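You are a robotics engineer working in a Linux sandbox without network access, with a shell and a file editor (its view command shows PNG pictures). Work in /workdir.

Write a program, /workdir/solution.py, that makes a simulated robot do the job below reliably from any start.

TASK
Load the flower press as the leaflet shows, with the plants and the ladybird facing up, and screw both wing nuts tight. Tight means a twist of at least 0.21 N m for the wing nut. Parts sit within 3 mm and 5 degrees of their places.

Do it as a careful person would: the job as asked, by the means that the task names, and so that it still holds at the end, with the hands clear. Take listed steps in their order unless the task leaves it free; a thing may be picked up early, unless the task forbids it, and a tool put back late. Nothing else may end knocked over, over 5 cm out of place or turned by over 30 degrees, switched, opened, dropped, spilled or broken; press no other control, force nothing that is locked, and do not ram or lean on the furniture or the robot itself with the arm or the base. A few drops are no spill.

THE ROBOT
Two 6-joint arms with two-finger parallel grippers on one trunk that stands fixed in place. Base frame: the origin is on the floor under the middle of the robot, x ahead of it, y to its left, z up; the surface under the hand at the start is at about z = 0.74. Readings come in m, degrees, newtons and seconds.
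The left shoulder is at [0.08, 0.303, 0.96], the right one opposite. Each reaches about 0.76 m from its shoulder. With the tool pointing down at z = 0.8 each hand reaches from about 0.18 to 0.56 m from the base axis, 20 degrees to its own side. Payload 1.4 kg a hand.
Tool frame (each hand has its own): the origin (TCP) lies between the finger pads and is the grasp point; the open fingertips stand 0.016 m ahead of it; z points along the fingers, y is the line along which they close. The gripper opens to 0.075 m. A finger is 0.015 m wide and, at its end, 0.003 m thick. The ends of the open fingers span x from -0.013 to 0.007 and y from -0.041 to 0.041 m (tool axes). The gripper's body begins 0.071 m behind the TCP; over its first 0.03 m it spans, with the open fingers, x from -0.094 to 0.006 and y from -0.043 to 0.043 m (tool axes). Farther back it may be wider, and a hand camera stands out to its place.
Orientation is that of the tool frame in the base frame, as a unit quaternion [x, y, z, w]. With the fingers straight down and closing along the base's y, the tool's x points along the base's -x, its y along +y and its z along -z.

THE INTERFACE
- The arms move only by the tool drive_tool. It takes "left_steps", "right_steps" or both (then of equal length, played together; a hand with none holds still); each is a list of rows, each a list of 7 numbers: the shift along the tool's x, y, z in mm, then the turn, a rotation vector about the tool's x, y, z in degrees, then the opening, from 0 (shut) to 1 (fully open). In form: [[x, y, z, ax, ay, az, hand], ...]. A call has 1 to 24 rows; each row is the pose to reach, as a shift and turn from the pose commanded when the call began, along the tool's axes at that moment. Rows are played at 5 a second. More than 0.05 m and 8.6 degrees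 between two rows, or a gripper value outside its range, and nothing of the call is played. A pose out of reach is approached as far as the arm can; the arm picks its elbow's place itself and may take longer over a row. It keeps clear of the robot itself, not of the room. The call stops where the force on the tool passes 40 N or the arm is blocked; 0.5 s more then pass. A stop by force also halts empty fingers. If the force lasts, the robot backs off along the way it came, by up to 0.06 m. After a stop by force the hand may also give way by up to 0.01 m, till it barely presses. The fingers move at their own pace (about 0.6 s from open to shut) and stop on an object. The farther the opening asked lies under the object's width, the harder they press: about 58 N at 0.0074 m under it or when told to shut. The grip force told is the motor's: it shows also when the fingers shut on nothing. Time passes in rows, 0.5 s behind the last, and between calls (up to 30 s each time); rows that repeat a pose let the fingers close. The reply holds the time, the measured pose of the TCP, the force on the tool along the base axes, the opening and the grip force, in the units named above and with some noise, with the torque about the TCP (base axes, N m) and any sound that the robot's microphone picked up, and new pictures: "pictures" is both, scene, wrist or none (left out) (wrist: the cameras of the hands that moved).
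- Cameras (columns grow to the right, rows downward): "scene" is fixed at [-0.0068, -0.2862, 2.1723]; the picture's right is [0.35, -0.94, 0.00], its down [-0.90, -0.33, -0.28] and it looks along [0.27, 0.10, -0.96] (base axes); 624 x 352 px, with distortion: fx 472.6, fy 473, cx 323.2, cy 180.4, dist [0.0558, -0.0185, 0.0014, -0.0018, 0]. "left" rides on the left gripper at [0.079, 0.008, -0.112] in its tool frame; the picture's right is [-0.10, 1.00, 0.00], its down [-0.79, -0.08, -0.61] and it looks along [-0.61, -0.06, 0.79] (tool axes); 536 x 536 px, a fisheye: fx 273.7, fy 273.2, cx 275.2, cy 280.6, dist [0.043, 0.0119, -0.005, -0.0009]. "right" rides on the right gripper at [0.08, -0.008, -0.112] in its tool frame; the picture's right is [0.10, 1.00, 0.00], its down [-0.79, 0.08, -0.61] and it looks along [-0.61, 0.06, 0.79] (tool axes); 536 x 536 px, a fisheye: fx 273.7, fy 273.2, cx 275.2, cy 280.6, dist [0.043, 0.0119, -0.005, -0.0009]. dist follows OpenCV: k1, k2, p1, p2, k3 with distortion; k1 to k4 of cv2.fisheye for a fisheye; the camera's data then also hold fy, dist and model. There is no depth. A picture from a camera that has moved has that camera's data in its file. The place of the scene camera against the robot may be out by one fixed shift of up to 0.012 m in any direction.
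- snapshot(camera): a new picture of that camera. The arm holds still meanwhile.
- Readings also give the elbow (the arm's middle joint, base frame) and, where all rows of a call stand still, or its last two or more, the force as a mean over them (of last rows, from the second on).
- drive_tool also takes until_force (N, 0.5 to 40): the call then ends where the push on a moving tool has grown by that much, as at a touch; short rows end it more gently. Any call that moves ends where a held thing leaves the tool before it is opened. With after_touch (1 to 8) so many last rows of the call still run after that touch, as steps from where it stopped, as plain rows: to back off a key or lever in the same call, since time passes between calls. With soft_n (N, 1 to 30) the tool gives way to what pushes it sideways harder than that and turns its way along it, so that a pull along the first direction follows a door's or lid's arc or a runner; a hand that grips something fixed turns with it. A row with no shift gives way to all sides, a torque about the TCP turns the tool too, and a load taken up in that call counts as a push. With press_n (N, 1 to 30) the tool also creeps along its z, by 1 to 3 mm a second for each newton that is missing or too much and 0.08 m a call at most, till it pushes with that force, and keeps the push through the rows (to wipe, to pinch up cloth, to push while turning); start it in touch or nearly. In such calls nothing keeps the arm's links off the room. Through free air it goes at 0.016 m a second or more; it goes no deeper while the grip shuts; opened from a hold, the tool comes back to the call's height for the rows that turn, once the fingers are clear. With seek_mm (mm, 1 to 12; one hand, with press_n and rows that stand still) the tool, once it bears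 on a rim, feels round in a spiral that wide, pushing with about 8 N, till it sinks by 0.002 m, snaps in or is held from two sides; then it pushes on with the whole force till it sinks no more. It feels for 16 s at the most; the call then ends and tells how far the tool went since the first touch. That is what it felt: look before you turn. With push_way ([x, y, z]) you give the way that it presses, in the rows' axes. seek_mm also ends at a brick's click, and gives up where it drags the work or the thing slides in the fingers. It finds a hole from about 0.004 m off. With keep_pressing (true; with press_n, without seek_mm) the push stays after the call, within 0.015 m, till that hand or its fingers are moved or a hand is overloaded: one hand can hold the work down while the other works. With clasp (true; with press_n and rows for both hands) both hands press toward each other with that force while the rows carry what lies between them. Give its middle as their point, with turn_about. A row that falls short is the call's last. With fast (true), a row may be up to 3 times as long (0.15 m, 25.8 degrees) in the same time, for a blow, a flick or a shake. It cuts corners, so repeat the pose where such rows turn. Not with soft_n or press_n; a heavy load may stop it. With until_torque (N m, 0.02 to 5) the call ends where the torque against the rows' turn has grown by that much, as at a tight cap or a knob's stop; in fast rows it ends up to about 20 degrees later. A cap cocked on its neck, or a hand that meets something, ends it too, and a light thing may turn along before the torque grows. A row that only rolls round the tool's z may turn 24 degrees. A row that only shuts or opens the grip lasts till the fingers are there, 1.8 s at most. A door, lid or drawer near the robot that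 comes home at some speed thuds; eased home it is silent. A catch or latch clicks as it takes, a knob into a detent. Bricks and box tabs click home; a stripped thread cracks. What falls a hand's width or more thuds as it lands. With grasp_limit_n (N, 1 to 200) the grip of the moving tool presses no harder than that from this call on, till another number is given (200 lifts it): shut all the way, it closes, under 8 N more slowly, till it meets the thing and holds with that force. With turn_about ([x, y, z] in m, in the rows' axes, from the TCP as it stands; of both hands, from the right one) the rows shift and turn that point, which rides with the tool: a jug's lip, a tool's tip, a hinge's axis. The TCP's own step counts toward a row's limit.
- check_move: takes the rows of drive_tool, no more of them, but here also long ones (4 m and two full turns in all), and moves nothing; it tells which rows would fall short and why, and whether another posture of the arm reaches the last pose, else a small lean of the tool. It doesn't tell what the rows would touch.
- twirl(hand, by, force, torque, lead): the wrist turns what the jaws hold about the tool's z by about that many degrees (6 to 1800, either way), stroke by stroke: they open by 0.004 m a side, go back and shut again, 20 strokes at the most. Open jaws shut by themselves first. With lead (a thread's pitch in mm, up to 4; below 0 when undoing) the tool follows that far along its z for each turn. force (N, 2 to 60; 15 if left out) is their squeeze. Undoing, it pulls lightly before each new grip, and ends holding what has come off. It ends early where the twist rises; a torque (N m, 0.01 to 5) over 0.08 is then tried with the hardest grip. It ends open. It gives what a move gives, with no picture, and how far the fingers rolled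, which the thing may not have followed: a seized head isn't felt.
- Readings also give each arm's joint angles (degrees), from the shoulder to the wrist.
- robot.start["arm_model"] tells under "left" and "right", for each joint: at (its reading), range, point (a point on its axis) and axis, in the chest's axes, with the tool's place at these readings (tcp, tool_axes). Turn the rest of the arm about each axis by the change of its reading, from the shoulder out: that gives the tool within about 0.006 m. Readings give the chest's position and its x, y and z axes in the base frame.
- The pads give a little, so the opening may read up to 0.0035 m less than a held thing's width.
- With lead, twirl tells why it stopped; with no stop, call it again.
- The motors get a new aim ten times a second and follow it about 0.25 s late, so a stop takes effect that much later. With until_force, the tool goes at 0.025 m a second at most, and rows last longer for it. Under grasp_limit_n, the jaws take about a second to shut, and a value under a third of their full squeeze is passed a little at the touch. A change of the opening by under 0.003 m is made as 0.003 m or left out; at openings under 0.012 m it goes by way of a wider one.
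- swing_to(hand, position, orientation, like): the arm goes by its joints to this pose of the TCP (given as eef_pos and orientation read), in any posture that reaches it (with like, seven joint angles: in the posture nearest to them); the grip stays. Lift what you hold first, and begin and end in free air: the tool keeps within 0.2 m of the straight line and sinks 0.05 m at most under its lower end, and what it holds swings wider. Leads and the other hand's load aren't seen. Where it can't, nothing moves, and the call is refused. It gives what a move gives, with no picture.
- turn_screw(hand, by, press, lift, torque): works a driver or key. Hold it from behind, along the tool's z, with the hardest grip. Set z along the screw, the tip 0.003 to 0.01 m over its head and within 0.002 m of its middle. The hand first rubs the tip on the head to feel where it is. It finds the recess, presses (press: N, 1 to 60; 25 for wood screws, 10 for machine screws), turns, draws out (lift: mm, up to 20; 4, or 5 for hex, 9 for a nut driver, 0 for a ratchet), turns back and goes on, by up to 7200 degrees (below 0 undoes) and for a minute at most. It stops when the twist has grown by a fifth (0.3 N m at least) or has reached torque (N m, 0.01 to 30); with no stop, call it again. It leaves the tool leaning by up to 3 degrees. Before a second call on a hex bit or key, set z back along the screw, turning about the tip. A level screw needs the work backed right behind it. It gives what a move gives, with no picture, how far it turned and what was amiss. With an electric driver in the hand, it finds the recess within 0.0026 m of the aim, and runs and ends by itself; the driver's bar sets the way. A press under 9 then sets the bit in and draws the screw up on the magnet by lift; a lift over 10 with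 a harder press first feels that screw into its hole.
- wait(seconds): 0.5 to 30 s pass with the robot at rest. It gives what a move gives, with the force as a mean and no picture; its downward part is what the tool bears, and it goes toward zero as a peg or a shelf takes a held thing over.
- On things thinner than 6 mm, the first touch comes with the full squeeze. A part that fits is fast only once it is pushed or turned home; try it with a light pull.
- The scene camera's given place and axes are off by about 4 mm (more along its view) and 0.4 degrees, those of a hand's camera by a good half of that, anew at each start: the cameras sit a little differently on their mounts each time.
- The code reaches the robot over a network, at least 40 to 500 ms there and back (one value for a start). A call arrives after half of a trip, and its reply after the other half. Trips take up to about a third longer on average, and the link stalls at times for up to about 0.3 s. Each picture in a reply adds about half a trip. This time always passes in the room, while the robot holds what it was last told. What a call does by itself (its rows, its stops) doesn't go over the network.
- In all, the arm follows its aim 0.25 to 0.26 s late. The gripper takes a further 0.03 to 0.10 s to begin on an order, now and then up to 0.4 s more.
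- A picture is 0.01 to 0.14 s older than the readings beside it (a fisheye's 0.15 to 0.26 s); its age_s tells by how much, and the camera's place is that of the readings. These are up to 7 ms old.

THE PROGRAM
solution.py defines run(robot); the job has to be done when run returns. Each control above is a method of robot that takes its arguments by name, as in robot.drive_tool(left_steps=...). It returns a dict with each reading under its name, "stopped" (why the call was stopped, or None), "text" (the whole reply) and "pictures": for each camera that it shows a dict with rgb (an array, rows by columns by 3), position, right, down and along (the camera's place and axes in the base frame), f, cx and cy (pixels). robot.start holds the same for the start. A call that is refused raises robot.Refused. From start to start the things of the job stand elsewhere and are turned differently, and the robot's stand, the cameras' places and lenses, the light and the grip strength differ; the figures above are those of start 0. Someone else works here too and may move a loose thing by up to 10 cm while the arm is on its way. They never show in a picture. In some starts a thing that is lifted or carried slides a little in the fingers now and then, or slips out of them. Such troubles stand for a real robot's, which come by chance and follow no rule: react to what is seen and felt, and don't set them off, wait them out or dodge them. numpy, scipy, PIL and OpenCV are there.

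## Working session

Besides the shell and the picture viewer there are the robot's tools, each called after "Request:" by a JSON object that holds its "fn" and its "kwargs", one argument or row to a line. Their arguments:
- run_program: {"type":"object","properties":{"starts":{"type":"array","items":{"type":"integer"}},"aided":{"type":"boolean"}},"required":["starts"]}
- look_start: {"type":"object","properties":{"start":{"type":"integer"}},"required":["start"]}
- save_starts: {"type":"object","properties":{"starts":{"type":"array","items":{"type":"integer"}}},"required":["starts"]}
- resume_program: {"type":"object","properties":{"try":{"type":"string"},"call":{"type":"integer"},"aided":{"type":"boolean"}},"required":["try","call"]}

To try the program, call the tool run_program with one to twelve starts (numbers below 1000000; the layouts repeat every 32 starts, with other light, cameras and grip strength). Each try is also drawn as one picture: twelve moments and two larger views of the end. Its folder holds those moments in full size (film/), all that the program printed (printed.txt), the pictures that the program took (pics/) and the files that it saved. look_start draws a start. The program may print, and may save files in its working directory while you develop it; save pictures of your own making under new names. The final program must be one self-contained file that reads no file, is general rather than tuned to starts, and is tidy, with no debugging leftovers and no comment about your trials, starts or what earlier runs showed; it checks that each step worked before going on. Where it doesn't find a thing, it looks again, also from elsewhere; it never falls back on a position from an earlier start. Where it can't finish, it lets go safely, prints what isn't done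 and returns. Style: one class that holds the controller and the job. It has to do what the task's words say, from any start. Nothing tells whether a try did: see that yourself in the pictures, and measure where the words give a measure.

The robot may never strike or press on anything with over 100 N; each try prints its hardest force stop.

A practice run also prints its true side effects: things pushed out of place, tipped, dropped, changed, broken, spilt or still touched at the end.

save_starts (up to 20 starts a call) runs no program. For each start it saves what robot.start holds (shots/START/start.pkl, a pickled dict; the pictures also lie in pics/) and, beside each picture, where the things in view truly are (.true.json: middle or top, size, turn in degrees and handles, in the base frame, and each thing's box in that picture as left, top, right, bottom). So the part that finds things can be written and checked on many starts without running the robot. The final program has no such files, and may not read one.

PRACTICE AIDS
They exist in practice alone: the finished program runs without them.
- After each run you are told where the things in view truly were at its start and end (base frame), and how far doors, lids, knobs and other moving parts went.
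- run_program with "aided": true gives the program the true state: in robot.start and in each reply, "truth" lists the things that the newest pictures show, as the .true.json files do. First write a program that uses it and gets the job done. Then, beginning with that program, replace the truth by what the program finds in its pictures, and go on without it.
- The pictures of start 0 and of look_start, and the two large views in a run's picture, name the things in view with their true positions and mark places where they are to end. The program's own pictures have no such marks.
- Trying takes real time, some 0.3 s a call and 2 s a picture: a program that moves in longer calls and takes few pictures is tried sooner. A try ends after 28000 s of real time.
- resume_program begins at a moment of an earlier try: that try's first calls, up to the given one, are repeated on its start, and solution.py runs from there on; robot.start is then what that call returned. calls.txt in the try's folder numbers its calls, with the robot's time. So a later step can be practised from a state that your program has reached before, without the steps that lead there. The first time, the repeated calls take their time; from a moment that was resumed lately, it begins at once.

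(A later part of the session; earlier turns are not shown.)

```bash
cd /workdir && wc -l src/*.py && cat src/a_geometry.py src/c_control.py
```

```text
   224 src/a_geometry.py
   418 src/b_vision.py
   479 src/c_control.py
    79 src/d_survey.py
   327 src/e_sheets.py
   265 src/f_nuts.py
   378 src/g_screw.py
  2170 total
"""Loads the flower press with the right hand and screws its two wing nuts tight.

The hand's camera finds every part. Its pictures also calibrate the arm, whose readings are
several degrees off, and every step is checked in a new picture before the next one begins.
Lengths are in metres, angles in degrees, poses are 4 x 4 matrices in the base frame.
"""
import itertools
from functools import partial
from types import SimpleNamespace

import cv2
import numpy as np
from scipy.spatial.transform import Rotation

# The parts. A slab's frame lies in the middle of its underside, with x through both holes.
TABLE = 0.74
LENGTH, WIDTH = 0.165, 0.054
HOLE_X, HOLE_RADIUS = 0.068, 0.00375
BOLT_RADIUS, BOLT_TOP, STACK_FOOT = 0.003, 0.045, 0.014
REST_HEIGHT = 0.012
THICKNESS = {"base": 0.012, "daisy": 0.003, "fern": 0.003, "card": 0.004, "ladybird": 0.009}
LEAFLET = ("daisy", "card", "fern", "card", "ladybird")
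NAMES = {"base": "press", "daisy": "daisy blotter", "fern": "fern blotter", "card": "corrugated card",
         "ladybird": "ladybird board"}
# Points of the table to look at: x, y, distance, turn of the hand, lean of the hand.
SURVEY = ((0.40, -0.30, 0.32, 0, 0), (0.44, -0.50, 0.30, -30, 10), (0.52, -0.30, 0.32, 0, 20),
          (0.46, -0.08, 0.30, 30, 10), (0.36, -0.28, 0.30, 70, 0), (0.36, -0.32, 0.30, -70, 0))
# Colours as (log R/G, log B/G) against the grey table.
COLOUR = {"base": (0.29, -0.354), "daisy": (-0.18, 0.14), "fern": (0.285, 0.04),
          "card": (0.215, -0.245), "ladybird": (0.158, -0.295)}
COLOUR_SPREAD = 0.17
# The round leaves printed on the ladybird board, with the ladybird's head toward -x.
LEAVES, LEAF_RADIUS = [(-0.04827 + 0.01986 * k, -0.0141 * (-1) ** k) for k in range(6)], 0.0056
# A wing nut's frame lies under its hub, with x along the wings. WING is one wing's outline in x and z.
HUB_RADIUS, HUB_HEIGHT, WING_SPAN, WING_GRIP = 0.0067, 0.0082, 0.032, 0.013
WING = np.array([(6.1, 0.9), (9.8, 2.5), (16.25, 10.8), (15.85, 15.5), (14.35, 17.6), (11.3, 17.8), (9.1, 16.7),
                 (5.5, 8.3)]) / 1000
NUT_PARTS = [np.array([(HUB_RADIUS * np.cos(a), HUB_RADIUS * np.sin(a), z)
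                       for a in np.arange(16) * np.pi / 8 for z in (0, HUB_HEIGHT)]),
             *(np.array([(side * x, y, z) for x, z in WING for y in (-0.00117, 0.00117)]) for side in (-1, 1))]
NUT_POINTS, NUT_MIDDLE = np.concatenate(NUT_PARTS), np.array([0, 0, 0.009])

# The right arm.
ARM_FOOT = np.array([0.06, -0.3, 0.96])
ARM_LENGTH = 0.5162
WRIST_TO_TCP = np.array([0.044, 0.0, 0.1663])
JOINT_LOW = np.array([-148.0, -88.0, 20.0, -88.0, 2.0, -118.0])
JOINT_HIGH = np.array([173.0, 118.0, 175.0, 88.0, 178.0, 118.0])
FLANGE = np.array([[0.0, 0, 1], [0, 1, 0], [-1, 0, 0]])
DOWN = np.diag([-1.0, 1, -1])
FULL_OPENING = 0.075
FINGERTIP = 0.016
TIP_CORNERS = np.array([(-0.013, 0, FINGERTIP), (0.005, 0, FINGERTIP)])
SHEET_OPENING, SHEET_SQUEEZE = 0.067, 15
NUT_OPENING, NUT_SQUEEZE = 0.046, 30
STROKE_OPENING, STROKE_SQUEEZE = 0.044, 60
# Pressing down on a nut keeps the press from turning with it: forces in N, the twist asked for in N m.
LIGHT_PRESS, RUN_PRESS, TIGHT_PRESS, TIGHT = 4, 18, 29, 0.21
# A nut that rests on the board seems, by its shadow, to lie this much lower.
GAUGE_SINK = 0.0008
# Leaning by this much puts the wrist right over a nut, so that the arm stays still while the hand turns.
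SCREW_LEAN = -15
# The joints' stiffness in N m per degree.
STIFFNESS = np.array([1.4, 1.4, 1.4, 0.7, 0.175, 0.175])


# ---------------------------------------------------------------- poses and kinematics

def rot(axis, angle):
    c, s = np.cos(np.radians(angle)), np.sin(np.radians(angle))
    if axis == "x":
        return np.array([[1, 0, 0], [0, c, -s], [0, s, c]])
    if axis == "y":
        return np.array([[c, 0, s], [0, 1, 0], [-s, 0, c]])
    return np.array([[c, -s, 0], [s, c, 0], [0, 0, 1]])


def pose(rotation=None, position=(0, 0, 0)):
    T = np.eye(4)
    if rotation is not None:
        T[:3, :3] = rotation
    T[:3, 3] = position
    return T


def shift(x=0.0, y=0.0, z=0.0):
    return pose(None, (x, y, z))


def inverse(T):
    return pose(T[:3, :3].T, -T[:3, :3].T @ T[:3, 3])


def transform(T, points):
    return np.asarray(points) @ T[:3, :3].T + T[:3, 3]


def twist(x):
    """The pose for a rotation vector in radians followed by a shift."""
    return pose(cv2.Rodrigues(np.array(x[:3], float))[0], x[3:])


def untwist(T):
    return np.r_[Rotation.from_matrix(T[:3, :3]).as_rotvec(), T[:3, 3]]


def heading(T):
    return np.degrees(np.arctan2(T[1, 0], T[0, 0]))


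def bearing(point):
    return np.degrees(np.arctan2(point[1] - ARM_FOOT[1], point[0] - ARM_FOOT[0]))


def reach_of(point):
    return np.hypot(point[0] - ARM_FOOT[0], point[1] - ARM_FOOT[1])


def tilt(T):
    return np.degrees(np.arccos(np.clip(T[2, 2], -1, 1)))


def swing_of(in_tool):
    """The lean of the hand at which a nut that lies so in it is upright."""
    return np.degrees(np.arctan2(in_tool[0, 2], -in_tool[2, 2]))


def wrap(angle, period=360.0):
    return (angle + period / 2) % period - period / 2


def arm_points(q):
    """Shoulder, elbow, forearm end and wrist centre, and the tool's pose, at joint angles q."""
    plane = rot("z", q[0])
    forearm = q[1] + q[2] - 90
    shoulder = ARM_FOOT + plane @ [0.02, 0, 0]
    elbow = shoulder + plane @ rot("y", q[1]) @ [0, 0, 0.264]
    end = elbow + plane @ rot("y", forearm) @ [0.245, 0, 0.06]
    last = plane @ rot("y", forearm + q[3])
    wrist = end + 0.074 * last[:, 0]
    R = last @ rot("z", 90 - q[4]) @ rot("x", q[5]) @ FLANGE
    return (shoulder, elbow, end, wrist), pose(R, wrist + R @ WRIST_TO_TCP)


def forward(q):
    return arm_points(q)[1]


def backward(T):
    """The joint angles of a tool pose, or None where it is too far away."""
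    w = T[:3, 3] - T[:3, :3] @ WRIST_TO_TCP - ARM_FOOT
    q1 = np.degrees(np.arctan2(w[1], w[0]))
    M = rot("z", -q1) @ T[:3, :3] @ FLANGE.T
    pitch = np.degrees(np.arctan2(-M[2, 0], M[0, 0]))
    lean = np.degrees(np.arcsin(np.clip(M[1, 0], -1, 1)))
    N = rot("z", -lean) @ rot("y", -pitch) @ M
    r = np.hypot(w[0], w[1]) - 0.02 - 0.074 * np.cos(np.radians(pitch))
    z = w[2] + 0.074 * np.sin(np.radians(pitch))
    upper, lower = 0.264, np.hypot(0.245, 0.06)
    cosine = (r * r + z * z - upper ** 2 - lower ** 2) / (2 * upper * lower)
    if abs(cosine) > 1:
        return None
    bend = np.arccos(cosine)
    q2 = np.degrees(np.arctan2(r, z) - np.arctan2(lower * np.sin(bend), upper + lower * cosine))
    q3 = np.degrees(bend + np.arctan2(0.06, 0.245))
    q6 = np.degrees(np.arctan2(N[2, 1], N[1, 1]))
    return np.array([q1, q2, q3, pitch - (q2 + q3 - 90), 90 - lean, q6])


def arm_span(T):
    """The line from the shoulder to the forearm's end at a tool pose."""
    wrist = T[:3, 3] - T[:3, :3] @ WRIST_TO_TCP - ARM_FOOT
    outward = wrist * [1, 1, 0] / np.hypot(wrist[0], wrist[1])
    last = outward * (outward @ T[:3, 2]) + [0, 0, T[2, 2]]
    return wrist - 0.02 * outward - 0.074 * last / np.linalg.norm(last)


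def joint_margin(q):
    return -99.0 if q is None else min((q - JOINT_LOW).min(), (JOINT_HIGH - q).min())


def gravity_torques(q):
    """Roughly what the arm's weight puts on each joint, in N m."""
    (shoulder, elbow, end, wrist), T = arm_points(q)
    side = rot("z", q[0])[:, 1]
    lean_axis = np.cross(side, wrist - end) / 0.074
    masses = ((1.0, (shoulder + elbow) / 2), (1.0, (elbow + end) / 2),
              (0.45, 0.3 * end + 0.7 * wrist), (1.0, wrist + 0.048 * T[:3, 2]))
    torques = np.zeros(6)
    for j, (point, axis) in enumerate(((shoulder, side), (elbow, side), (end, side), (wrist, lean_axis))):
        lever = sum(mass * (centre - point) for mass, centre in masses[j:])
        torques[j + 1] = 9.81 * (lever[0] * axis[1] - lever[1] * axis[0])
    return torques


def jacobian(function, x, step, columns=None):
    """A function's value and its numerical derivative."""
    value = function(x)
    J = np.zeros((len(value), len(x)))
    for k in range(len(x)) if columns is None else columns:
        moved = x.copy()
        moved[k] += step
        J[:, k] = (function(moved) - value) / step
    return value, J


def read_tool(reply):
    return pose(Rotation.from_quat(reply["right_orientation"]).as_matrix(), reply["right_eef_pos"])


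def read_joints(reply):
    """The joint angles that agree best with all the rounded readings of a reply."""
    told, tool = np.delete(reply["right_joint angles"], 2), read_tool(reply)

    def misfit(q):
        points, T = arm_points(q)
        error = untwist(inverse(tool) @ T)
        return np.r_[(q - told) / 0.04, error[:3] / 7e-4, error[3:] / 7e-5,
                     (points[1] - reply["right_elbow"]) / 2e-4]

    error, J = jacobian(misfit, told, 1e-3)
    return told - np.linalg.lstsq(J, error, rcond=None)[0]


# What the pictures calibrate: per joint an offset, a sag per N m, a play and a slowly changing rest;
# the camera's mount; a shift of the whole arm and the most that the elbow yields to it;
# then x, y and heading of each slab that lies still.
OFFSET, SAG, PLAY, DRIFT, MOUNT = (slice(6 * k, 6 * k + 6) for k in range(5))
SHIFT, YIELD, FIRST_SLAB, SLAB_SLOTS = slice(30, 33), 33, 34, 10
DRIFT_SIGMA = 0.1
USUAL_TORQUES = gravity_torques(np.array([0.0, 45, 85, 50, 90, 0]))
# How far a joint lands from its aim when it is made to take a small step.
STEP_SCATTER = np.array([0.07, 0.3, 0.25, 0.18, 0.3, 0.2])


class FlowerPress:
    """The right arm's controller and the job that it does."""

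    def __init__(self, robot):
        self.robot = robot
        self.reply = robot.start
        self.joints = read_joints(robot.start)
        self.command = forward(self.joints)
        self.grip = 1.0
        self.slack = np.zeros(6)
        # How far each joint stays behind its command, going down and going up.
        self.lag = np.array([[-0.35, -1.5, -0.8, -0.45, -0.7, -0.45], [0.35, 1.0, 0.7, 0.55, 0.7, 0.6]])
        picture = robot.start["pictures"]["right"]
        axes = Rotation.from_matrix(np.array([picture["right"], picture["down"], picture["along"]]).T)
        self.told_mount = inverse(self.command) @ pose(axes.as_matrix(), picture["position"])
        sigma = np.r_[1, 2, 3, 3.5, 2, 3.5, 0, 0.15, 0.2, 0.5, 1, 0, 0.1, 0.04, 0.04, 0.06, 0.1, 0.1,
                      [DRIFT_SIGMA] * 6, [0.005] * 3, [0.0015] * 3, [0.005] * 3, 1.2, [0] * 3 * SLAB_SLOTS]
        # The offsets turn the hand but hardly move it in the middle of its range: the shift makes up for them.
        coupling = np.eye(len(sigma))
        middle = backward(pose(DOWN, (0.35, -0.3, 0.9)))
        coupling[SHIFT, OFFSET] = -jacobian(lambda q: forward(q)[:3, 3], middle, 1e-3)[1]
        self.covariance = coupling @ np.diag(sigma ** 2) @ coupling.T
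        self.state = np.zeros(len(sigma))
        self.state[SHIFT], self.state[YIELD] = (0, 0, 0.004), 11.5
        self.state[SAG] = 0, 0.15, 0.1, 0.3, 0.3, 0
        self.state[PLAY] = -0.1, -0.03, -0.03, -0.03, -0.08, -0.04
        self.grey = np.array([-0.02, -0.02])
        self.view = None
        self.slabs = []
        self.base = None
        self.stack = []
        self.held = None
        self.nuts = []
        self.fitted = {}
        self.rests = []
        self.footprints = []
        self.leaflet_foot = np.inf
        self.turned = 0
        self.facing = 0
        self.adrift = False
        self.stroke_miss = np.zeros(3)

    # ------------------------------------------------------------ where the hand truly is

    def joint_error(self, q, state):
        return (state[OFFSET] + state[SAG] * (gravity_torques(q) - USUAL_TORQUES)
                + state[PLAY] * self.slack + state[DRIFT])

    @staticmethod
    def arm_shift(T, state, shifted=False):
        """The arm's shift at a pose that has it or not; it fades as the elbow straightens."""
        span, most = arm_span(T), np.radians(state[YIELD]) / 2
        length = np.linalg.norm(span)
        along = state[SHIFT] @ span / length
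        half_bend = np.arccos(min(1, length * np.cos(most * shifted) / ARM_LENGTH)) + np.sign(along) * most * shifted
        return state[SHIFT] * np.clip(ARM_LENGTH * most * np.sin(half_bend) / max(abs(along), 1e-6), 0, 1)

    def tool(self, q=None, state=None):
        q = self.joints if q is None else q
        state = self.state if state is None else state
        T = forward(q + self.joint_error(q, state))
        return shift(*self.arm_shift(T, state)) @ T

    def mount(self, state=None):
        return self.told_mount @ twist((self.state if state is None else state)[MOUNT])

    def camera(self, state=None):
        return self.tool(state=state) @ self.mount(state)

    def joints_for(self, T):
        """The readings at which the tool is truly at T, or None."""
        true = backward(shift(*-self.arm_shift(T, self.state, shifted=True)) @ T)
        if true is None or np.linalg.norm(arm_span(T)) > ARM_LENGTH - 0.001:
            return None
        return true - self.joint_error(true - self.joint_error(true, self.state), self.state)

    def margin(self, T):
        return joint_margin(self.joints_for(T))

    # ------------------------------------------------------------ moving

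    def take_reply(self, reply):
        before = self.joints
        self.reply, self.joints = reply, read_joints(reply)
        moved = self.joints - before
        self.slack = np.clip(self.slack + np.where(abs(moved) > 0.06, moved, 0) / 0.15, -1, 1)
        kept = np.exp(-np.linalg.norm(moved) / 40 - 0.02)
        self.state[DRIFT] *= kept
        self.covariance[DRIFT] *= kept
        self.covariance[:, DRIFT] *= kept
        self.covariance[DRIFT, DRIFT] += np.eye(6) * DRIFT_SIGMA ** 2 * (1 - kept ** 2)

    def play(self, commands, grip=None, picture=False, **options):
        """Plays commanded tool poses as rows; tells whether they all ran."""
        grips = np.broadcast_to(self.grip if grip is None else grip, len(commands))
        self.grip = float(grips[-1])
        for first in range(0, len(commands), 24):
            part = commands[first:first + 24]
            steps = [untwist(inverse(self.command) @ T) for T in part]
            rows = [[*map(float, 1000 * step[3:]), *map(float, np.degrees(step[:3])), float(opening)]
                    for step, opening in zip(steps, grips[first:])]
            wanted = picture and first + 24 >= len(commands)
            self.take_reply(self.robot.drive_tool(right_steps=rows, pictures="wrist" if wanted else "none", **options))
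            self.command = part[-1]
            if self.reply["stopped"]:
                self.command, self.adrift = forward(self.joints), True
                return False
        return True

    def resume_command(self):
        """After a stop the commanded pose is known only roughly: names it anew, in free air."""
< truncated lines 356-425 >
...cost and joint_margin(self.joints + step) > 0:
                best, cost = step, expected
        return best, np.linalg.norm(error)

    def settle(self, misfit, tries=8):
        """Nudges the joints until misfit, a vector in units of its tolerances, is under 1."""
        urge = np.zeros(6)
        for _ in range(tries):
            step, size = self.best_step(misfit)
            if size < 1:
                return True
            before = self.joints
            urge = np.where(urge * step > 0, urge, 0)
            self.follow([self.joints + step + urge], learn=False)
            stuck = (step != 0) & (abs(self.joints - before) < 0.3 * abs(step))
            urge = np.where(stuck, urge + 0.2 * np.sign(step), 0)
        return np.linalg.norm(misfit(self.tool())) < 1

    def reach(self, T, across=0.0015, height=0.002, turn=2.0, tries=6, **options):
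        """Moves to a true pose and works off what the friction leaves."""
        def misfit(tool):
            error = untwist(inverse(T) @ tool)
            return np.r_[np.degrees(error[:3]) / turn, (tool[:3, 3] - T[:3, 3]) / [across, across, height]]

        self.move(T, **options)
        return self.settle(misfit, tries)

    def lower_onto(self, T, across=0.0015, beyond=0.0):
        """Lines up just over T and comes down to it, or a little beyond if the table lets the hand."""
        self.reach(shift(z=0.005) @ T, across, 0.002, 3, step=0.005)
        T = shift(z=-beyond) @ T
        for _ in range(3):
            before = self.tool()[2, 3]
            self.move(T, step=0.002, learn=False)
            if self.tool()[2, 3] < T[2, 3] + 0.0007:
                return
            if self.tool()[2, 3] > before - 0.0003:
                break
        self.follow([self.joints], rest=1)

    def set_grip(self, opening, force=None, rows=4):
        options = {} if force is None else {"grasp_limit_n": force}
        self.play([self.command] * rows, grip=min(1.0, opening / FULL_OPENING), **options)
        return self.reply["right_width"]

    # ------------------------------------------------------------ finding slabs

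    def slab_pose(self, slab, state=None):
        x, y, angle = (self.state if state is None else state)[slab.slot:slab.slot + 3]
        return pose(rot("z", angle) @ slab.lean, (x, y, slab.height))

    def place_slab(self, slab, T, sigma=0.01, turn=6.0):
        """Takes a slab to lie at about T, forgetting what was known of it."""
        if not any(other is slab for other in self.slabs):
            used = [other.slot for other in self.slabs]
            slab.slot = next(k for k in range(FIRST_SLAB, len(self.state), 3) if k not in used)
            self.slabs.append(slab)
        slab.height, slab.lean = T[2, 3], rot("z", -heading(T)) @ T[:3, :3]
        own = slice(slab.slot, slab.slot + 3)
        self.state[own] = T[0, 3], T[1, 3], heading(T)
        self.covariance[own] = 0
        self.covariance[:, own] = 0
        self.covariance[own, own] = np.diag([sigma, sigma, turn]) ** 2

    def forget(self, slab):
        self.slabs = [other for other in self.slabs if other is not slab]

    def expect(self, slab):
        """A slab's expected pose in the camera's frame and that pose's derivative by the state."""
        T = inverse(self.camera()) @ self.slab_pose(slab)
        columns = [*range(FIRST_SLAB), *range(slab.slot, slab.slot + 3)]
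        _, J = jacobian(lambda state: untwist(inverse(self.camera(state) @ T) @ self.slab_pose(slab, state)),
                        self.state, 1e-5, columns)
        return T, J

    def compare(self, slab, fit):
        """How unlikely a fitted pose is for a slab, with the Kalman gain and what it applies to."""
        expected, J = self.expect(slab)
        floor = pose_doubt([0.4, 0.4, 0.05], [1.5e-4, 1.5e-4, 3e-4])
        weight = np.linalg.solve(2 * np.eye(6) + fit.information @ floor, fit.information)
        weight = np.linalg.solve(np.eye(6) + weight @ J @ self.covariance @ J.T, weight)
        error = untwist(inverse(expected) @ fit.pose)
        return error @ weight @ error, self.covariance @ J.T @ weight, error, J

    def absorb(self, slab, fit):
        """Learns from a fit; an unlikely one may mean that the slab was moved. A sheet aslant only takes the pose."""
        if not slab.flat:
            self.place_slab(slab, self.view.camera @ fit.pose, 0.003, 2.0)
            return True
        fit.surprise, gain, error, J = self.compare(slab, fit)
        if fit.surprise > 20 and fit.score > 0.85:
            self.place_slab(slab, self.slab_pose(slab), 0.006, 4.0)
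            fit.surprise, gain, error, J = self.compare(slab, fit)
        if fit.surprise > 40:
            return False
        self.state += gain @ error
        self.covariance -= gain @ J @ self.covariance
        self.covariance = (self.covariance + self.covariance.T) / 2
        self.view.camera = self.camera()
        return True

    def fit_slab(self, kind, T, doubt, reaches, below=0.0, facing=0):
        """Fits a slab near the pose T in the camera's frame; None where too little of it shows."""
        view, top = self.view, THICKNESS[kind]
        face = face_colour(view, T, top)
        if face is None:
            return None
        colour = face[0] if np.linalg.norm(face[0] - COLOUR[kind]) < COLOUR_SPREAD else np.array(COLOUR[kind])

        def model(eye, fine):
            edges = slab_outline(eye, -below, top, fine, view.focal[0])
            if fine and kind == "base":
                edges += bolt_outline(eye, -HOLE_X, top) + bolt_outline(eye, HOLE_X, top)
            elif fine and not below:
                edges += hole_outlines(top)
            elif facing and below:
                edges = [np.c_[edge[:, :9], np.maximum(edge[:, 9], 1)] for edge in edges]
            if facing and (fine or below):
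                edges += leaf_outlines(top, facing)
            return edges

        fit = fit_edges(view, T, doubt, model, colour_likeness(view, colour), reaches)
        face = face_colour(view, fit.pose, top)
        if face is None or fit.seen.sum() < 36:
            return None
        inner = fit.seen & (abs(fit.edges[:, 0]) < LENGTH / 2 - 0.005) & (abs(fit.edges[:, 1]) < 0.01)
        fit.inner_score = fit.good[inner].sum() / max(inner.sum(), 14)
        fit.pattern = face[1]
        fit.valid = fit.score > 0.7 and np.linalg.norm(face[0] - COLOUR[kind]) < COLOUR_SPREAD
        return fit

    def measure(self, slab, loosely=False):
        """Fits a slab in the newest picture, starting from where it is expected."""
        T, J = self.expect(slab)
        distance = np.linalg.norm(T[:3, 3])
        if distance > 0.45:
            return None
        doubt = J @ self.covariance @ J.T
        if loosely or not slab.flat:
            doubt += pose_doubt([4, 2, 1], [0.002, 0.002, 0.005])
        pixels = 3 * np.sqrt(doubt[3, 3] + doubt[4, 4] + doubt[2, 2] * 0.007) * self.view.focal[0] / distance
        reaches = [reach for reach in (12, 8, 5) if reach < 2 * pixels] + [3]
        doubt = 4 * doubt + pose_doubt(1.0, 0.001)
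        if slab.kind == "base" and self.stack:
            return self.fit_stack(T, doubt, reaches)
        return self.fit_slab(slab.kind, T, doubt, reaches)

    def stack_height(self):
        return STACK_FOOT + sum(THICKNESS[kind] for kind in self.stack)

    def fit_stack(self, T, doubt, reaches):
        """Fits the loaded press: its top sheet first, then the bolts, on which that sheet has some play."""
        top = self.stack_height()
        lift = shift(z=top - THICKNESS[self.stack[-1]])
        sheet = self.fit_slab(self.stack[-1], T @ lift, doubt, reaches, lift[2, 3], self.facing)
        if sheet is None:
            return None
        lever = np.eye(6)
        lever[3, 1], lever[4, 0] = lift[2, 3], -lift[2, 3]
        play = pose_doubt([0.01, 0.01, 0.4], [0.0006, 0.0006, 0.0001])
        information = lever.T @ np.linalg.solve(np.eye(6) + sheet.information @ play, sheet.information) @ lever

        def model(eye, fine):
            return bolt_outline(eye, -HOLE_X, top) + bolt_outline(eye, HOLE_X, top)

        fit = fit_edges(self.view, sheet.pose @ inverse(lift), np.linalg.inv(information + np.linalg.inv(doubt)),
                        model, None, ())
        fit.information = fit.information + information
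        fit.inner_score = fit.good.sum() / max(fit.seen.sum(), 14)
        fit.score, fit.pattern, fit.valid, fit.sheet = sheet.score, sheet.pattern, sheet.valid, sheet
        return fit

    def track(self, slab):
        """Whether the newest picture shows a slab where it is expected; None if that is out of view."""
        fit = slab.fit = self.measure(slab)
        if fit is not None and fit.valid and self.absorb(slab, fit):
            slab.misses = 0
            return True
        slab.misses += fit is not None
        return None if fit is None else False

    def wanted(self, kind):
        """How many slabs of a kind should be lying about."""
        if kind == "base":
            return 1
        return LEAFLET[len(self.stack):].count(kind) - (self.held is not None and self.held.kind == kind)

    def discover(self):
        """Looks in the newest picture for the slabs that aren't known or weren't where they should be."""
        missing = [kind for kind in COLOUR
                   if sum(slab.kind == kind and not slab.misses for slab in self.slabs) < self.wanted(kind)]
        shown = {kind: self.stack[-1] if kind == "base" and self.stack else kind for kind in missing}
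        for target in [None] * bool(missing) + sorted(set(shown.values())):
            for T, colour in slab_candidates(self.view, COLOUR.get(target)):
                kinds = [kind for kind in missing if np.linalg.norm(colour - COLOUR[shown[kind]]) < COLOUR_SPREAD
                         and sum(slab.kind == kind and not slab.misses for slab in self.slabs) < self.wanted(kind)]
                taken = any(slab.seen and np.linalg.norm(self.slab_pose(slab)[:2, 3] - T[:2, 3]) < 0.015
                            for slab in self.slabs)
                if kinds and not taken:
                    self.identify(T, kinds, shown)

    def identify(self, T, kinds, shown):
        """Tells by pattern and by holes or bolts which slab lies at T, and starts tracking it."""
        slab = SimpleNamespace(kind=None, flat=True, seen=True, misses=0)
        options = []
        for kind in kinds:
            slab.kind = kind
            self.place_slab(slab, shift(z=0 if kind == "base" else REST_HEIGHT) @ T, 0.004, 3.0)
            fit = self.measure(slab, loosely=kind != "base")
            if fit is None or not fit.valid or fit.score < 0.8 or fit.inner_score < 0.6:
                continue
            if shown[kind] in ("daisy", "fern") or (shown[kind] == "ladybird") == (fit.pattern > 0.05):
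                options.append((fit.score + fit.inner_score + 0.2 * (kind == "base" and bool(self.stack)), kind, fit))
        if not options:
            self.forget(slab)
            return
        _, slab.kind, slab.fit = max(options, key=lambda option: option[0])
        found = self.view.camera @ slab.fit.pose
        if slab.kind == "base" and self.base is not None and found[:2, 0] @ self.base.along < 0:
            self.forget(slab)
            self.identify(T @ pose(rot("z", 180)), ["base"], shown)
            return
        surprises = {}
        for height in (0,) if slab.kind == "base" else (REST_HEIGHT, 0):
            self.place_slab(slab, pose(rot("z", heading(found)), (*found[:2, 3], TABLE + height)), 0.03)
            surprises[height] = self.compare(slab, slab.fit)[0] + 3 * (height == 0 and slab.kind != "base")
        height = min(surprises, key=surprises.get)
        self.place_slab(slab, pose(rot("z", heading(found)), (*found[:2, 3], TABLE + height)), 0.03)
        slab.flat = surprises[height] < 30
        others = [other for other in self.slabs if other is not slab and other.kind == slab.kind]
        twin = any(other.seen and np.linalg.norm(self.slab_pose(other)[:2, 3] - found[:2, 3]) < 0.015 for other in others)
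        if twin or not slab.flat and (slab.kind == "base" or not -0.004 < found[2, 3] - TABLE < 0.05 or tilt(found) > 40):
            self.forget(slab)
            return
        self.absorb(slab, slab.fit)
        if len(others) >= self.wanted(slab.kind):
            self.forget(max(others, key=lambda other: other.misses))
        if slab.kind == "base":
            self.base, slab.along = slab, found[:2, 0]

    def look(self, search=False):
        """Takes a picture, once the arm is at rest, and measures all that it shows."""
        self.play([self.command] * 2, picture=True)
        self.study(search)

    def study(self, search):
        self.take_view()
        for slab in sorted(self.slabs, key=lambda slab: np.linalg.norm(self.expect(slab)[0][:3, 3])):
            slab.seen = self.track(slab)
        for nut in self.fitted.values():
            if nut.seen:
                found = self.view.camera @ nut.fit.pose
                nut.pose = pose(rot("z", heading(found)), found[:3, 3])
        if search:
            self.discover()
            self.spot_nuts()

    def take_view(self):
        """Prepares the newest picture, and measures and hides what is in the hand or on the bolts."""
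        self.view = view = make_view(self.reply["pictures"]["right"], self.mount(), self.reply["right_width"])
        view.camera = self.camera()
        view.grey = self.grey
        mark_brass(view)
        if self.held is not None:
            self.measure_held_nut() if self.held.kind == "nut" else self.measure_held_sheet()
        for nut in self.fitted.values():
            self.measure_fitted_nut(nut)
        view.grey = self.grey = table_grey(view, self.grey)

    def measure_held_sheet(self):
        """Measures how the sheet in the hand lies before the camera, and hides what it covers."""
        sheet, fits = self.held, []
        slips = [pose(rot("y", pitch), (x, 0, z)) for x in (0, -0.008, 0.008, -0.016, 0.016)
                 for pitch, z in ((0, 0), (0, -0.005), (-7, 0), (7, 0))]
        doubt = pose_doubt([3, 5, 1.5], [0.005, 0.002, 0.005])
        for slip, reaches in itertools.product(slips, ((4,), (12, 8, 5, 3))):
            for facing in (-1, 1) if sheet.kind == "ladybird" else (0,):
                fit = self.fit_slab(sheet.kind, sheet.in_camera @ slip, doubt, reaches, facing=facing)
                fits += [fit] if fit is not None and fit.valid else []
            if any(min(fit.score, fit.inner_score + 0.1) > 0.85 for fit in fits):
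                break
        sheet.fit = max(fits, key=lambda fit: fit.score + 0.3 * fit.inner_score, default=None)
        sheet.seen = sheet.fit is not None
        if sheet.seen:
            sheet.in_camera = sheet.fit.pose
        corners = [(x * LENGTH / 2, y * WIDTH / 2, z) for x in (-1, 1) for y in (-1, 1) for z in (0, THICKNESS[sheet.kind])]
        hide(self.view, transform(sheet.in_camera, corners), 3)
```

```bash
cd /workdir && cat src/f_nuts.py
```

```text
    # ------------------------------------------------------------ finding nuts

    def grounded(self, T):
        """A nut's measured pose, set down on the table or the press if it is nearly there."""
        lowest = transform(T, NUT_POINTS)[:, 2].min()
        gap = min(lowest - TABLE, lowest - TABLE - self.stack_height(), key=abs)
        sight = T[:3, 3] - self.view.camera[:3, 3]
        sight /= np.linalg.norm(sight)
        way = 2 * sight * sight[2] + [0, 0, 1]
        return shift(*-gap * way / way[2]) @ T if abs(gap) < 0.008 or lowest < TABLE else T

    def spot_nuts(self):
        """Updates the list of loose nuts from the newest picture."""
        view = self.view
        eye = view.camera[:3, 3]
        for nut in self.nuts:
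            T = inverse(view.camera) @ nut.pose
            points = transform(T, NUT_POINTS)
            shown = not is_hidden(view, project(view, points)).any() and 0 < points[:, 2].min() < 0.3
            nut.seen = False if shown else None
            if shown and points[:, 2].min() < 0.17:
                nut.fit = fit_nut(view, T, pose_doubt(4, 0.0015), (8, 5, 3))
                if nut.fit.match > 0.7 and nut.fit.score > 0.85:
                    nut.pose, nut.seen, nut.sure, nut.misses = self.grounded(view.camera @ nut.fit.pose), True, True, 0
        top, spots = TABLE + self.stack_height(), []
        if self.base is not None:
            to_press = inverse(self.slab_pose(self.base))
            spots = [spot for spot in brass_spots(view, top)
                     if (abs(transform(to_press, spot)[:2]) < [LENGTH / 2 + 0.003, WIDTH / 2 + 0.003]).all()]
        fits = [lying_nut(view, spot) for spot in spots + brass_spots(view, TABLE)
                if not any(np.linalg.norm(self.on_bolt(side, 0)[:3, 3] - spot) < 0.02 for side in self.fitted)
                and not any(nut.seen for nut in self.nuts_near(spot))]
        for fit in sorted(fits, key=lambda fit: -fit.match - fit.score):
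            T = self.grounded(view.camera @ fit.pose)
            known = self.nuts_near(transform(T, NUT_MIDDLE))
            pixels = [project(view, transform(other.pose, NUT_MIDDLE))
                      for other in [fit] + [nut.fit for nut in self.nuts if nut.seen]]
            if (fit.match < 0.45 or fit.score < 0.6 or fit.seen.mean() < 0.9
                    or any(np.linalg.norm(pixel - pixels[0]) < 8 for pixel in pixels[1:])):
                continue
            nut = known[0] if known else SimpleNamespace(kind="nut", eye=eye, sure=False, awkward=False)
            self.nuts += [] if known else [nut]
            nut.pose, nut.fit, nut.seen, nut.misses = T, fit, True, 0
            nut.sure = nut.sure or np.linalg.norm(eye - nut.eye) > 0.05 or np.linalg.norm(eye - T[:3, 3]) < 0.22
        for nut in self.nuts:
            nut.misses += nut.seen is False
        self.nuts = [nut for nut in self.nuts if nut.misses < (2 if nut.sure else 1)]

    def nuts_near(self, point):
        return [nut for nut in self.nuts if np.linalg.norm(transform(nut.pose, NUT_MIDDLE) - point) < 0.018]

    def measure_held_nut(self):
        """Measures how the nut in the hand lies before the camera, and hides what it covers.

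        It may have swung about its wing tips or slid up or down. Its distance is kept as it was gripped.
        """
        nut, view = self.held, self.view
        up = view.camera[2, :3]
        guesses = [shift(*slide * up) @ nut.gripped @ shift(z=WING_GRIP) @ pose(rot("x", swing)) @ shift(z=-WING_GRIP)
                   for slide in (0, -0.004, 0.004) for swing in range(-120, 121, 15)]
        guesses.sort(key=lambda guess: -nut_match(view, guess)[0])
        options = []
        for guess in [nut.gripped] + guesses[:3]:
            doubt = pose_doubt([4, 2, 3], 0.00025)
            doubt[3:, 3:] += np.outer(*[0.0004 * up @ guess[:3, :3]] * 2)
            fit = fit_nut(view, guess, doubt)
            change = np.linalg.norm(untwist(inverse(nut.gripped) @ guess) / np.repeat([1, 0.01], 3))
            options.append((fit.match + 0.5 * fit.score - 0.08 * np.sqrt(change), fit))
        nut.fit = max(options, key=lambda option: option[0])[1]
        nut.seen = nut.fit.match > 0.4 and nut.fit.score > 0.55
        if nut.seen:
            nut.in_camera = nut.fit.pose
        for part in NUT_PARTS:
            hide(view, transform(nut.in_camera, part), 2)

    def measure_fitted_nut(self, nut):
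        """Measures a nut on its bolt, whichever way its wings stand, and hides what it covers."""
        view = self.view
        nut.seen = None
        T = inverse(view.camera) @ self.on_bolt(nut.side, nut.height)
        if T[2, 3] < 0.4 * np.linalg.norm(T[:3, 3]) or T[2, 3] > 0.45:
            return
        guesses = [T @ pose(rot("z", angle)) for angle in range(0, 180, 12)]
        guesses.sort(key=lambda guess: -nut_match(view, guess, slide=True)[0])
        nut.fit = max((fit_nut(view, guess, pose_doubt([2, 2, 8], 0.002), (8, 5, 3)) for guess in guesses[:2]),
                      key=lambda fit: fit.match + 0.5 * fit.score)
        if nut.fit.seen.mean() > 0.4:
            nut.seen = bool(nut.fit.match > 0.5 and nut.fit.score > 0.6 and tilt(view.camera @ nut.fit.pose) < 12)
        for part in NUT_PARTS:
            hide(view, transform(nut.fit.pose if nut.seen else guesses[0], part), 2 if nut.seen else 4)

    # ------------------------------------------------------------ handling nuts

    @staticmethod
    def nut_grip(T, flip, lean):
        """The tool pose that pinches the wing tips of a nut at T, leaning about the line between them.

        For a lying nut the fingertips' lower corner stands on the table, with the wing amid what lies over it.
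        """
        R = rot("z", heading(T) + 90 + flip) @ rot("y", lean) @ DOWN
        point = transform(T, [0, 0, WING_GRIP])
        if tilt(T) < 20:
            return pose(R, point - R @ [-0.0055, 0, FINGERTIP - 0.008])
        floor = transform(T, NUT_POINTS)[:, 2].min()
        height = max(point[2] - floor - abs(T[2, 0]) * WING_SPAN / 2, 0.0015)
        low, high = sorted(TIP_CORNERS @ R.T, key=lambda corner: corner[2])
        end, slope = (high - low) * [1, 1, 0], np.tan(np.radians(max(abs(lean), 1)))
        width = np.linalg.norm(end)
        return pose(R, [*point[:2], floor] - end * (min(height / slope, width) - height * slope) / 2 / width - low)

    def can_reach(self, T, opening, boxes):
        """Whether the hand can come down to T and work there."""
        return (self.margin(T) > 4 and self.margin(shift(z=0.02) @ T) > 1
                and self.clearance(shift(z=0.002) @ T, opening, boxes) > 0)

    def free_spots(self, boxes):
        """Places among the parts, so surely on the table, that have room round them, the roomiest first."""
        spots = np.array([(x, y, TABLE) for x in np.arange(0.24, 0.56, 0.02) for y in np.arange(-0.6, 0, 0.02)
                          if self.on_table((x, y), 0.015)])
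        room = np.min([box_distance(box, spots) for box in boxes], axis=0)
        merit = np.minimum(room, 0.07) - 0.3 * abs(np.hypot(*(spots - ARM_FOOT)[:, :2].T) - 0.36)
        chosen = []
        for k in np.argsort(-merit):
            if room[k] > 0.03 and all(np.linalg.norm(spots[k] - other) > 0.045 for other in chosen):
                chosen.append(spots[k])
        return chosen[:8]

    def easiest_place(self, tool, middle, boxes, spots, start):
        """The reachable pose nearest to joint angles start that carries a tool pose, and a point under it, to a spot."""
        options = []
        for spot in spots:
            for turn in range(0, 360, 20):
                place = pose(rot("z", turn), spot) @ shift(*-middle) @ tool
                if self.margin(place) > 10 and self.can_reach(place, NUT_OPENING, boxes):
                    options.append((abs(self.joints_for(place) - start).sum(), place))
            if options:
                return min(options, key=lambda option: option[0])[1]
        return None

    def standing_place(self, in_tool, most, boxes, spots, start):
        """Where to let go of a nut held like this so that it leans by no more than most and settles upright."""
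        swing = swing_of(in_tool)
        leans = [lean for lean in range(-48, 49, 3) if abs(lean - swing) <= most]
        for lean in sorted(leans, key=lambda lean: max(abs(lean - swing), 12) + 0.1 * abs(lean)):
            tool = pose(rot("y", lean) @ DOWN)
            foot = np.array([*(tool @ in_tool)[:2, 3], transform(tool @ in_tool, NUT_POINTS)[:, 2].min()])
            if self.clearance(shift(z=TABLE + 0.002 - foot[2]) @ tool, NUT_OPENING, []) > 0:
                place = self.easiest_place(tool, foot, boxes, spots, start)
                if place is not None:
                    return place
        return None

    def plan_righting(self, T, boxes, spots, skip=0):
        """A grip on a lying nut at T and a pose to let go at, from which it settles with its wings up."""
        leans = np.roll((30, 35, 25, 40, -30, -35, -25, -40, 20, -20), -3 * skip)
        for most, lean, flip in itertools.product((24, 32, 38), leans, (0, 180)):
            grasp = self.nut_grip(T, flip, lean)
            if abs(swing_of(inverse(grasp) @ T)) < most + 48 and self.can_reach(grasp, NUT_OPENING, boxes):
                place = self.standing_place(inverse(grasp) @ T, most, boxes, spots, self.joints_for(grasp))
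                if place is not None:
                    return SimpleNamespace(grip=partial(self.nut_grip, flip=flip, lean=lean), place=place, neat=True)
        return None

    def plan_transfer(self, T, boxes, spots):
        """A grip on a nut at T and a pose that sets it down, upright or flat on its side, where it is easy to handle."""
        wings = rot("z", heading(T))
        tipped = np.sign(T[2, 1]) * max(0, tilt(T) - 90)
        laid = wings @ rot("x", -tipped) @ wings.T @ T[:3, :3]
        for lean, flip in itertools.product((10, -10, 0, 20, -20, 30, -30, -40), (0, 180)):
            grasp = self.nut_grip(T, flip, lean)
            if not self.can_reach(grasp, NUT_OPENING, boxes):
                continue
            for spot, turn in itertools.product(spots[:4], range(0, 360, 30)):
                R = rot("z", turn) @ laid
                goal = pose(R, spot - [*(R @ NUT_MIDDLE)[:2], (NUT_POINTS @ R[2]).min()])
                place = goal @ inverse(T) @ grasp
                if (self.margin(place) > 8 and self.can_reach(place, NUT_OPENING, boxes)
                        and (tilt(T) < 20 or self.plan_righting(goal, boxes, spots[:3]))):
                    return SimpleNamespace(grip=partial(self.nut_grip, flip=flip, lean=lean), place=place, neat=True)
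        return None

    def plan_rescue(self, T, boxes, spots, skip=0):
        """Any grip at all on a nut that lies close to something, and a free place to take it to."""
        def grip(T, R, ahead, height):
            corners = TIP_CORNERS @ R.T
            middle = transform(T, NUT_MIDDLE) - corners.mean(0) + ahead * R[:, 0]
            return pose(R, (*middle[:2], transform(T, NUT_POINTS)[:, 2].min() + height - corners[:, 2].min()))

        turns = sorted(range(0, 360, 10), key=lambda turn: abs(wrap(turn + 90 * skip, 180)))
        for height, ahead, lean, turn in itertools.product((0.002, 0.005), (0, -0.005, 0.005), (0, 20, 40), turns):
            outward = rot("z", bearing(T[:3, 3]))
            R = outward @ rot("y", -lean) @ outward.T @ rot("z", heading(T) + turn) @ DOWN
            grasp = grip(T, R, ahead, height)
            if abs(R[2, 1]) < 0.1 and self.can_reach(grasp, NUT_OPENING, boxes):
                under = np.array([*transform(T, NUT_MIDDLE)[:2], transform(T, NUT_POINTS)[:, 2].min()])
                place = self.easiest_place(grasp, under, boxes, spots, self.joints_for(grasp))
                if place is not None:
                    return SimpleNamespace(grip=partial(grip, R=R, ahead=ahead, height=height), place=place, neat=False)
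        return None

    def pick_nut(self, nut, grip, neat=True):
        """Pinches a nut, if neat by its wing tips, and lifts it; tells whether it is in the hand."""
        planned = nut.pose
        self.travel(self.raised(grip(planned), 0.025), grip=NUT_OPENING / FULL_OPENING)
        self.look(search=True)
        if nut.seen and nut.pose[:2, 0] @ planned[:2, 0] < 0:
            nut.pose = nut.pose @ pose(rot("z", 180))
        if nut.seen is False or np.linalg.norm(untwist(inverse(planned) @ nut.pose) / np.repeat([0.3, 0.012], 3)) > 1:
            return False
        grasp, upright = grip(nut.pose), tilt(nut.pose) < 20
        if self.margin(grasp) < 1:
            return False
        self.lower_onto(grasp, 0.0012, 0.0025 * (neat and not upright))
        nut.in_camera = nut.gripped = inverse(self.camera()) @ nut.pose @ pose(rot("z", 180 * (nut.pose[:3, 0] @ grasp[:3, 1] > 0)))
        self.nuts = [other for other in self.nuts if other is not nut]
        self.set_grip(0, STROKE_SQUEEZE if upright else NUT_SQUEEZE, 7)
        if self.holds_nut() or not neat:
            self.move(self.raised(self.tool(), 0.02), step=0.006)
        if self.holds_nut() or not neat:
            self.held = nut
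            return True
        self.let_go(NUT_OPENING)
        self.watch(*nut.pose[:2, 3], 0.2)
        return False

    def holds_nut(self):
        return abs(self.reply["right_width"] - WING_SPAN) < 0.005

    def put_nut_down(self, place):
        """Sets the held nut down so that it just touches the table, lets go, and looks at it."""
        if self.travel(self.raised(place, 0.02)):
            self.look()
            lowest = transform(place @ self.mount() @ self.held.in_camera, NUT_POINTS)[:, 2].min()
            self.lower_onto(shift(z=np.clip(TABLE - lowest, -0.003, 0.01)) @ place, 0.005, 0.001)
        self.let_go(NUT_OPENING)
        self.look(search=True)

    def take_nut(self):
        """Gets a nut into the hand with its wings up, first standing it up on the table if it lies."""
        near = self.tool()[:2, 3]
        for attempt in range(30):
            nuts = self.search(lambda: [nut for nut in self.nuts if nut.sure and not nut.misses], near)
            if not nuts:
                raise RuntimeError("a wing nut can't be found")
            nut = min(nuts, key=lambda nut: (tilt(nut.pose) > 20) + 2 * nut.awkward + np.linalg.norm(nut.pose[:2, 3] - near))
            boxes, upright, near = self.obstacles(nut), tilt(nut.pose) < 20, nut.pose[:2, 3]
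            grips = [partial(self.nut_grip, flip=flip, lean=SCREW_LEAN) for flip in (0, 180)]
            grips = [grip for grip in grips if upright and self.can_reach(grip(nut.pose), NUT_OPENING, boxes)]
            if grips:
                if self.pick_nut(nut, max(grips, key=lambda grip: self.margin(grip(nut.pose)))):
                    return nut
                continue
            spots = self.free_spots(boxes)
            plan = (not upright and attempt % 4 < 3 and self.plan_righting(nut.pose, boxes, spots, attempt // 2)
                    or attempt % 8 < 7 and self.plan_transfer(nut.pose, boxes, spots)
                    or self.plan_rescue(nut.pose, boxes, spots, attempt)
                    or nut.awkward and self.plan_rescue(nut.pose, self.obstacles(nut, racks=False), spots, attempt))
            if not plan:
                nut.awkward = True
                self.watch(*near, 0.18, 50 * (attempt % 3 - 1))
            elif self.pick_nut(nut, plan.grip, plan.neat):
                self.put_nut_down(plan.place)
                near = self.tool()[:2, 3]
        raise RuntimeError("a wing nut couldn't be stood up")
```

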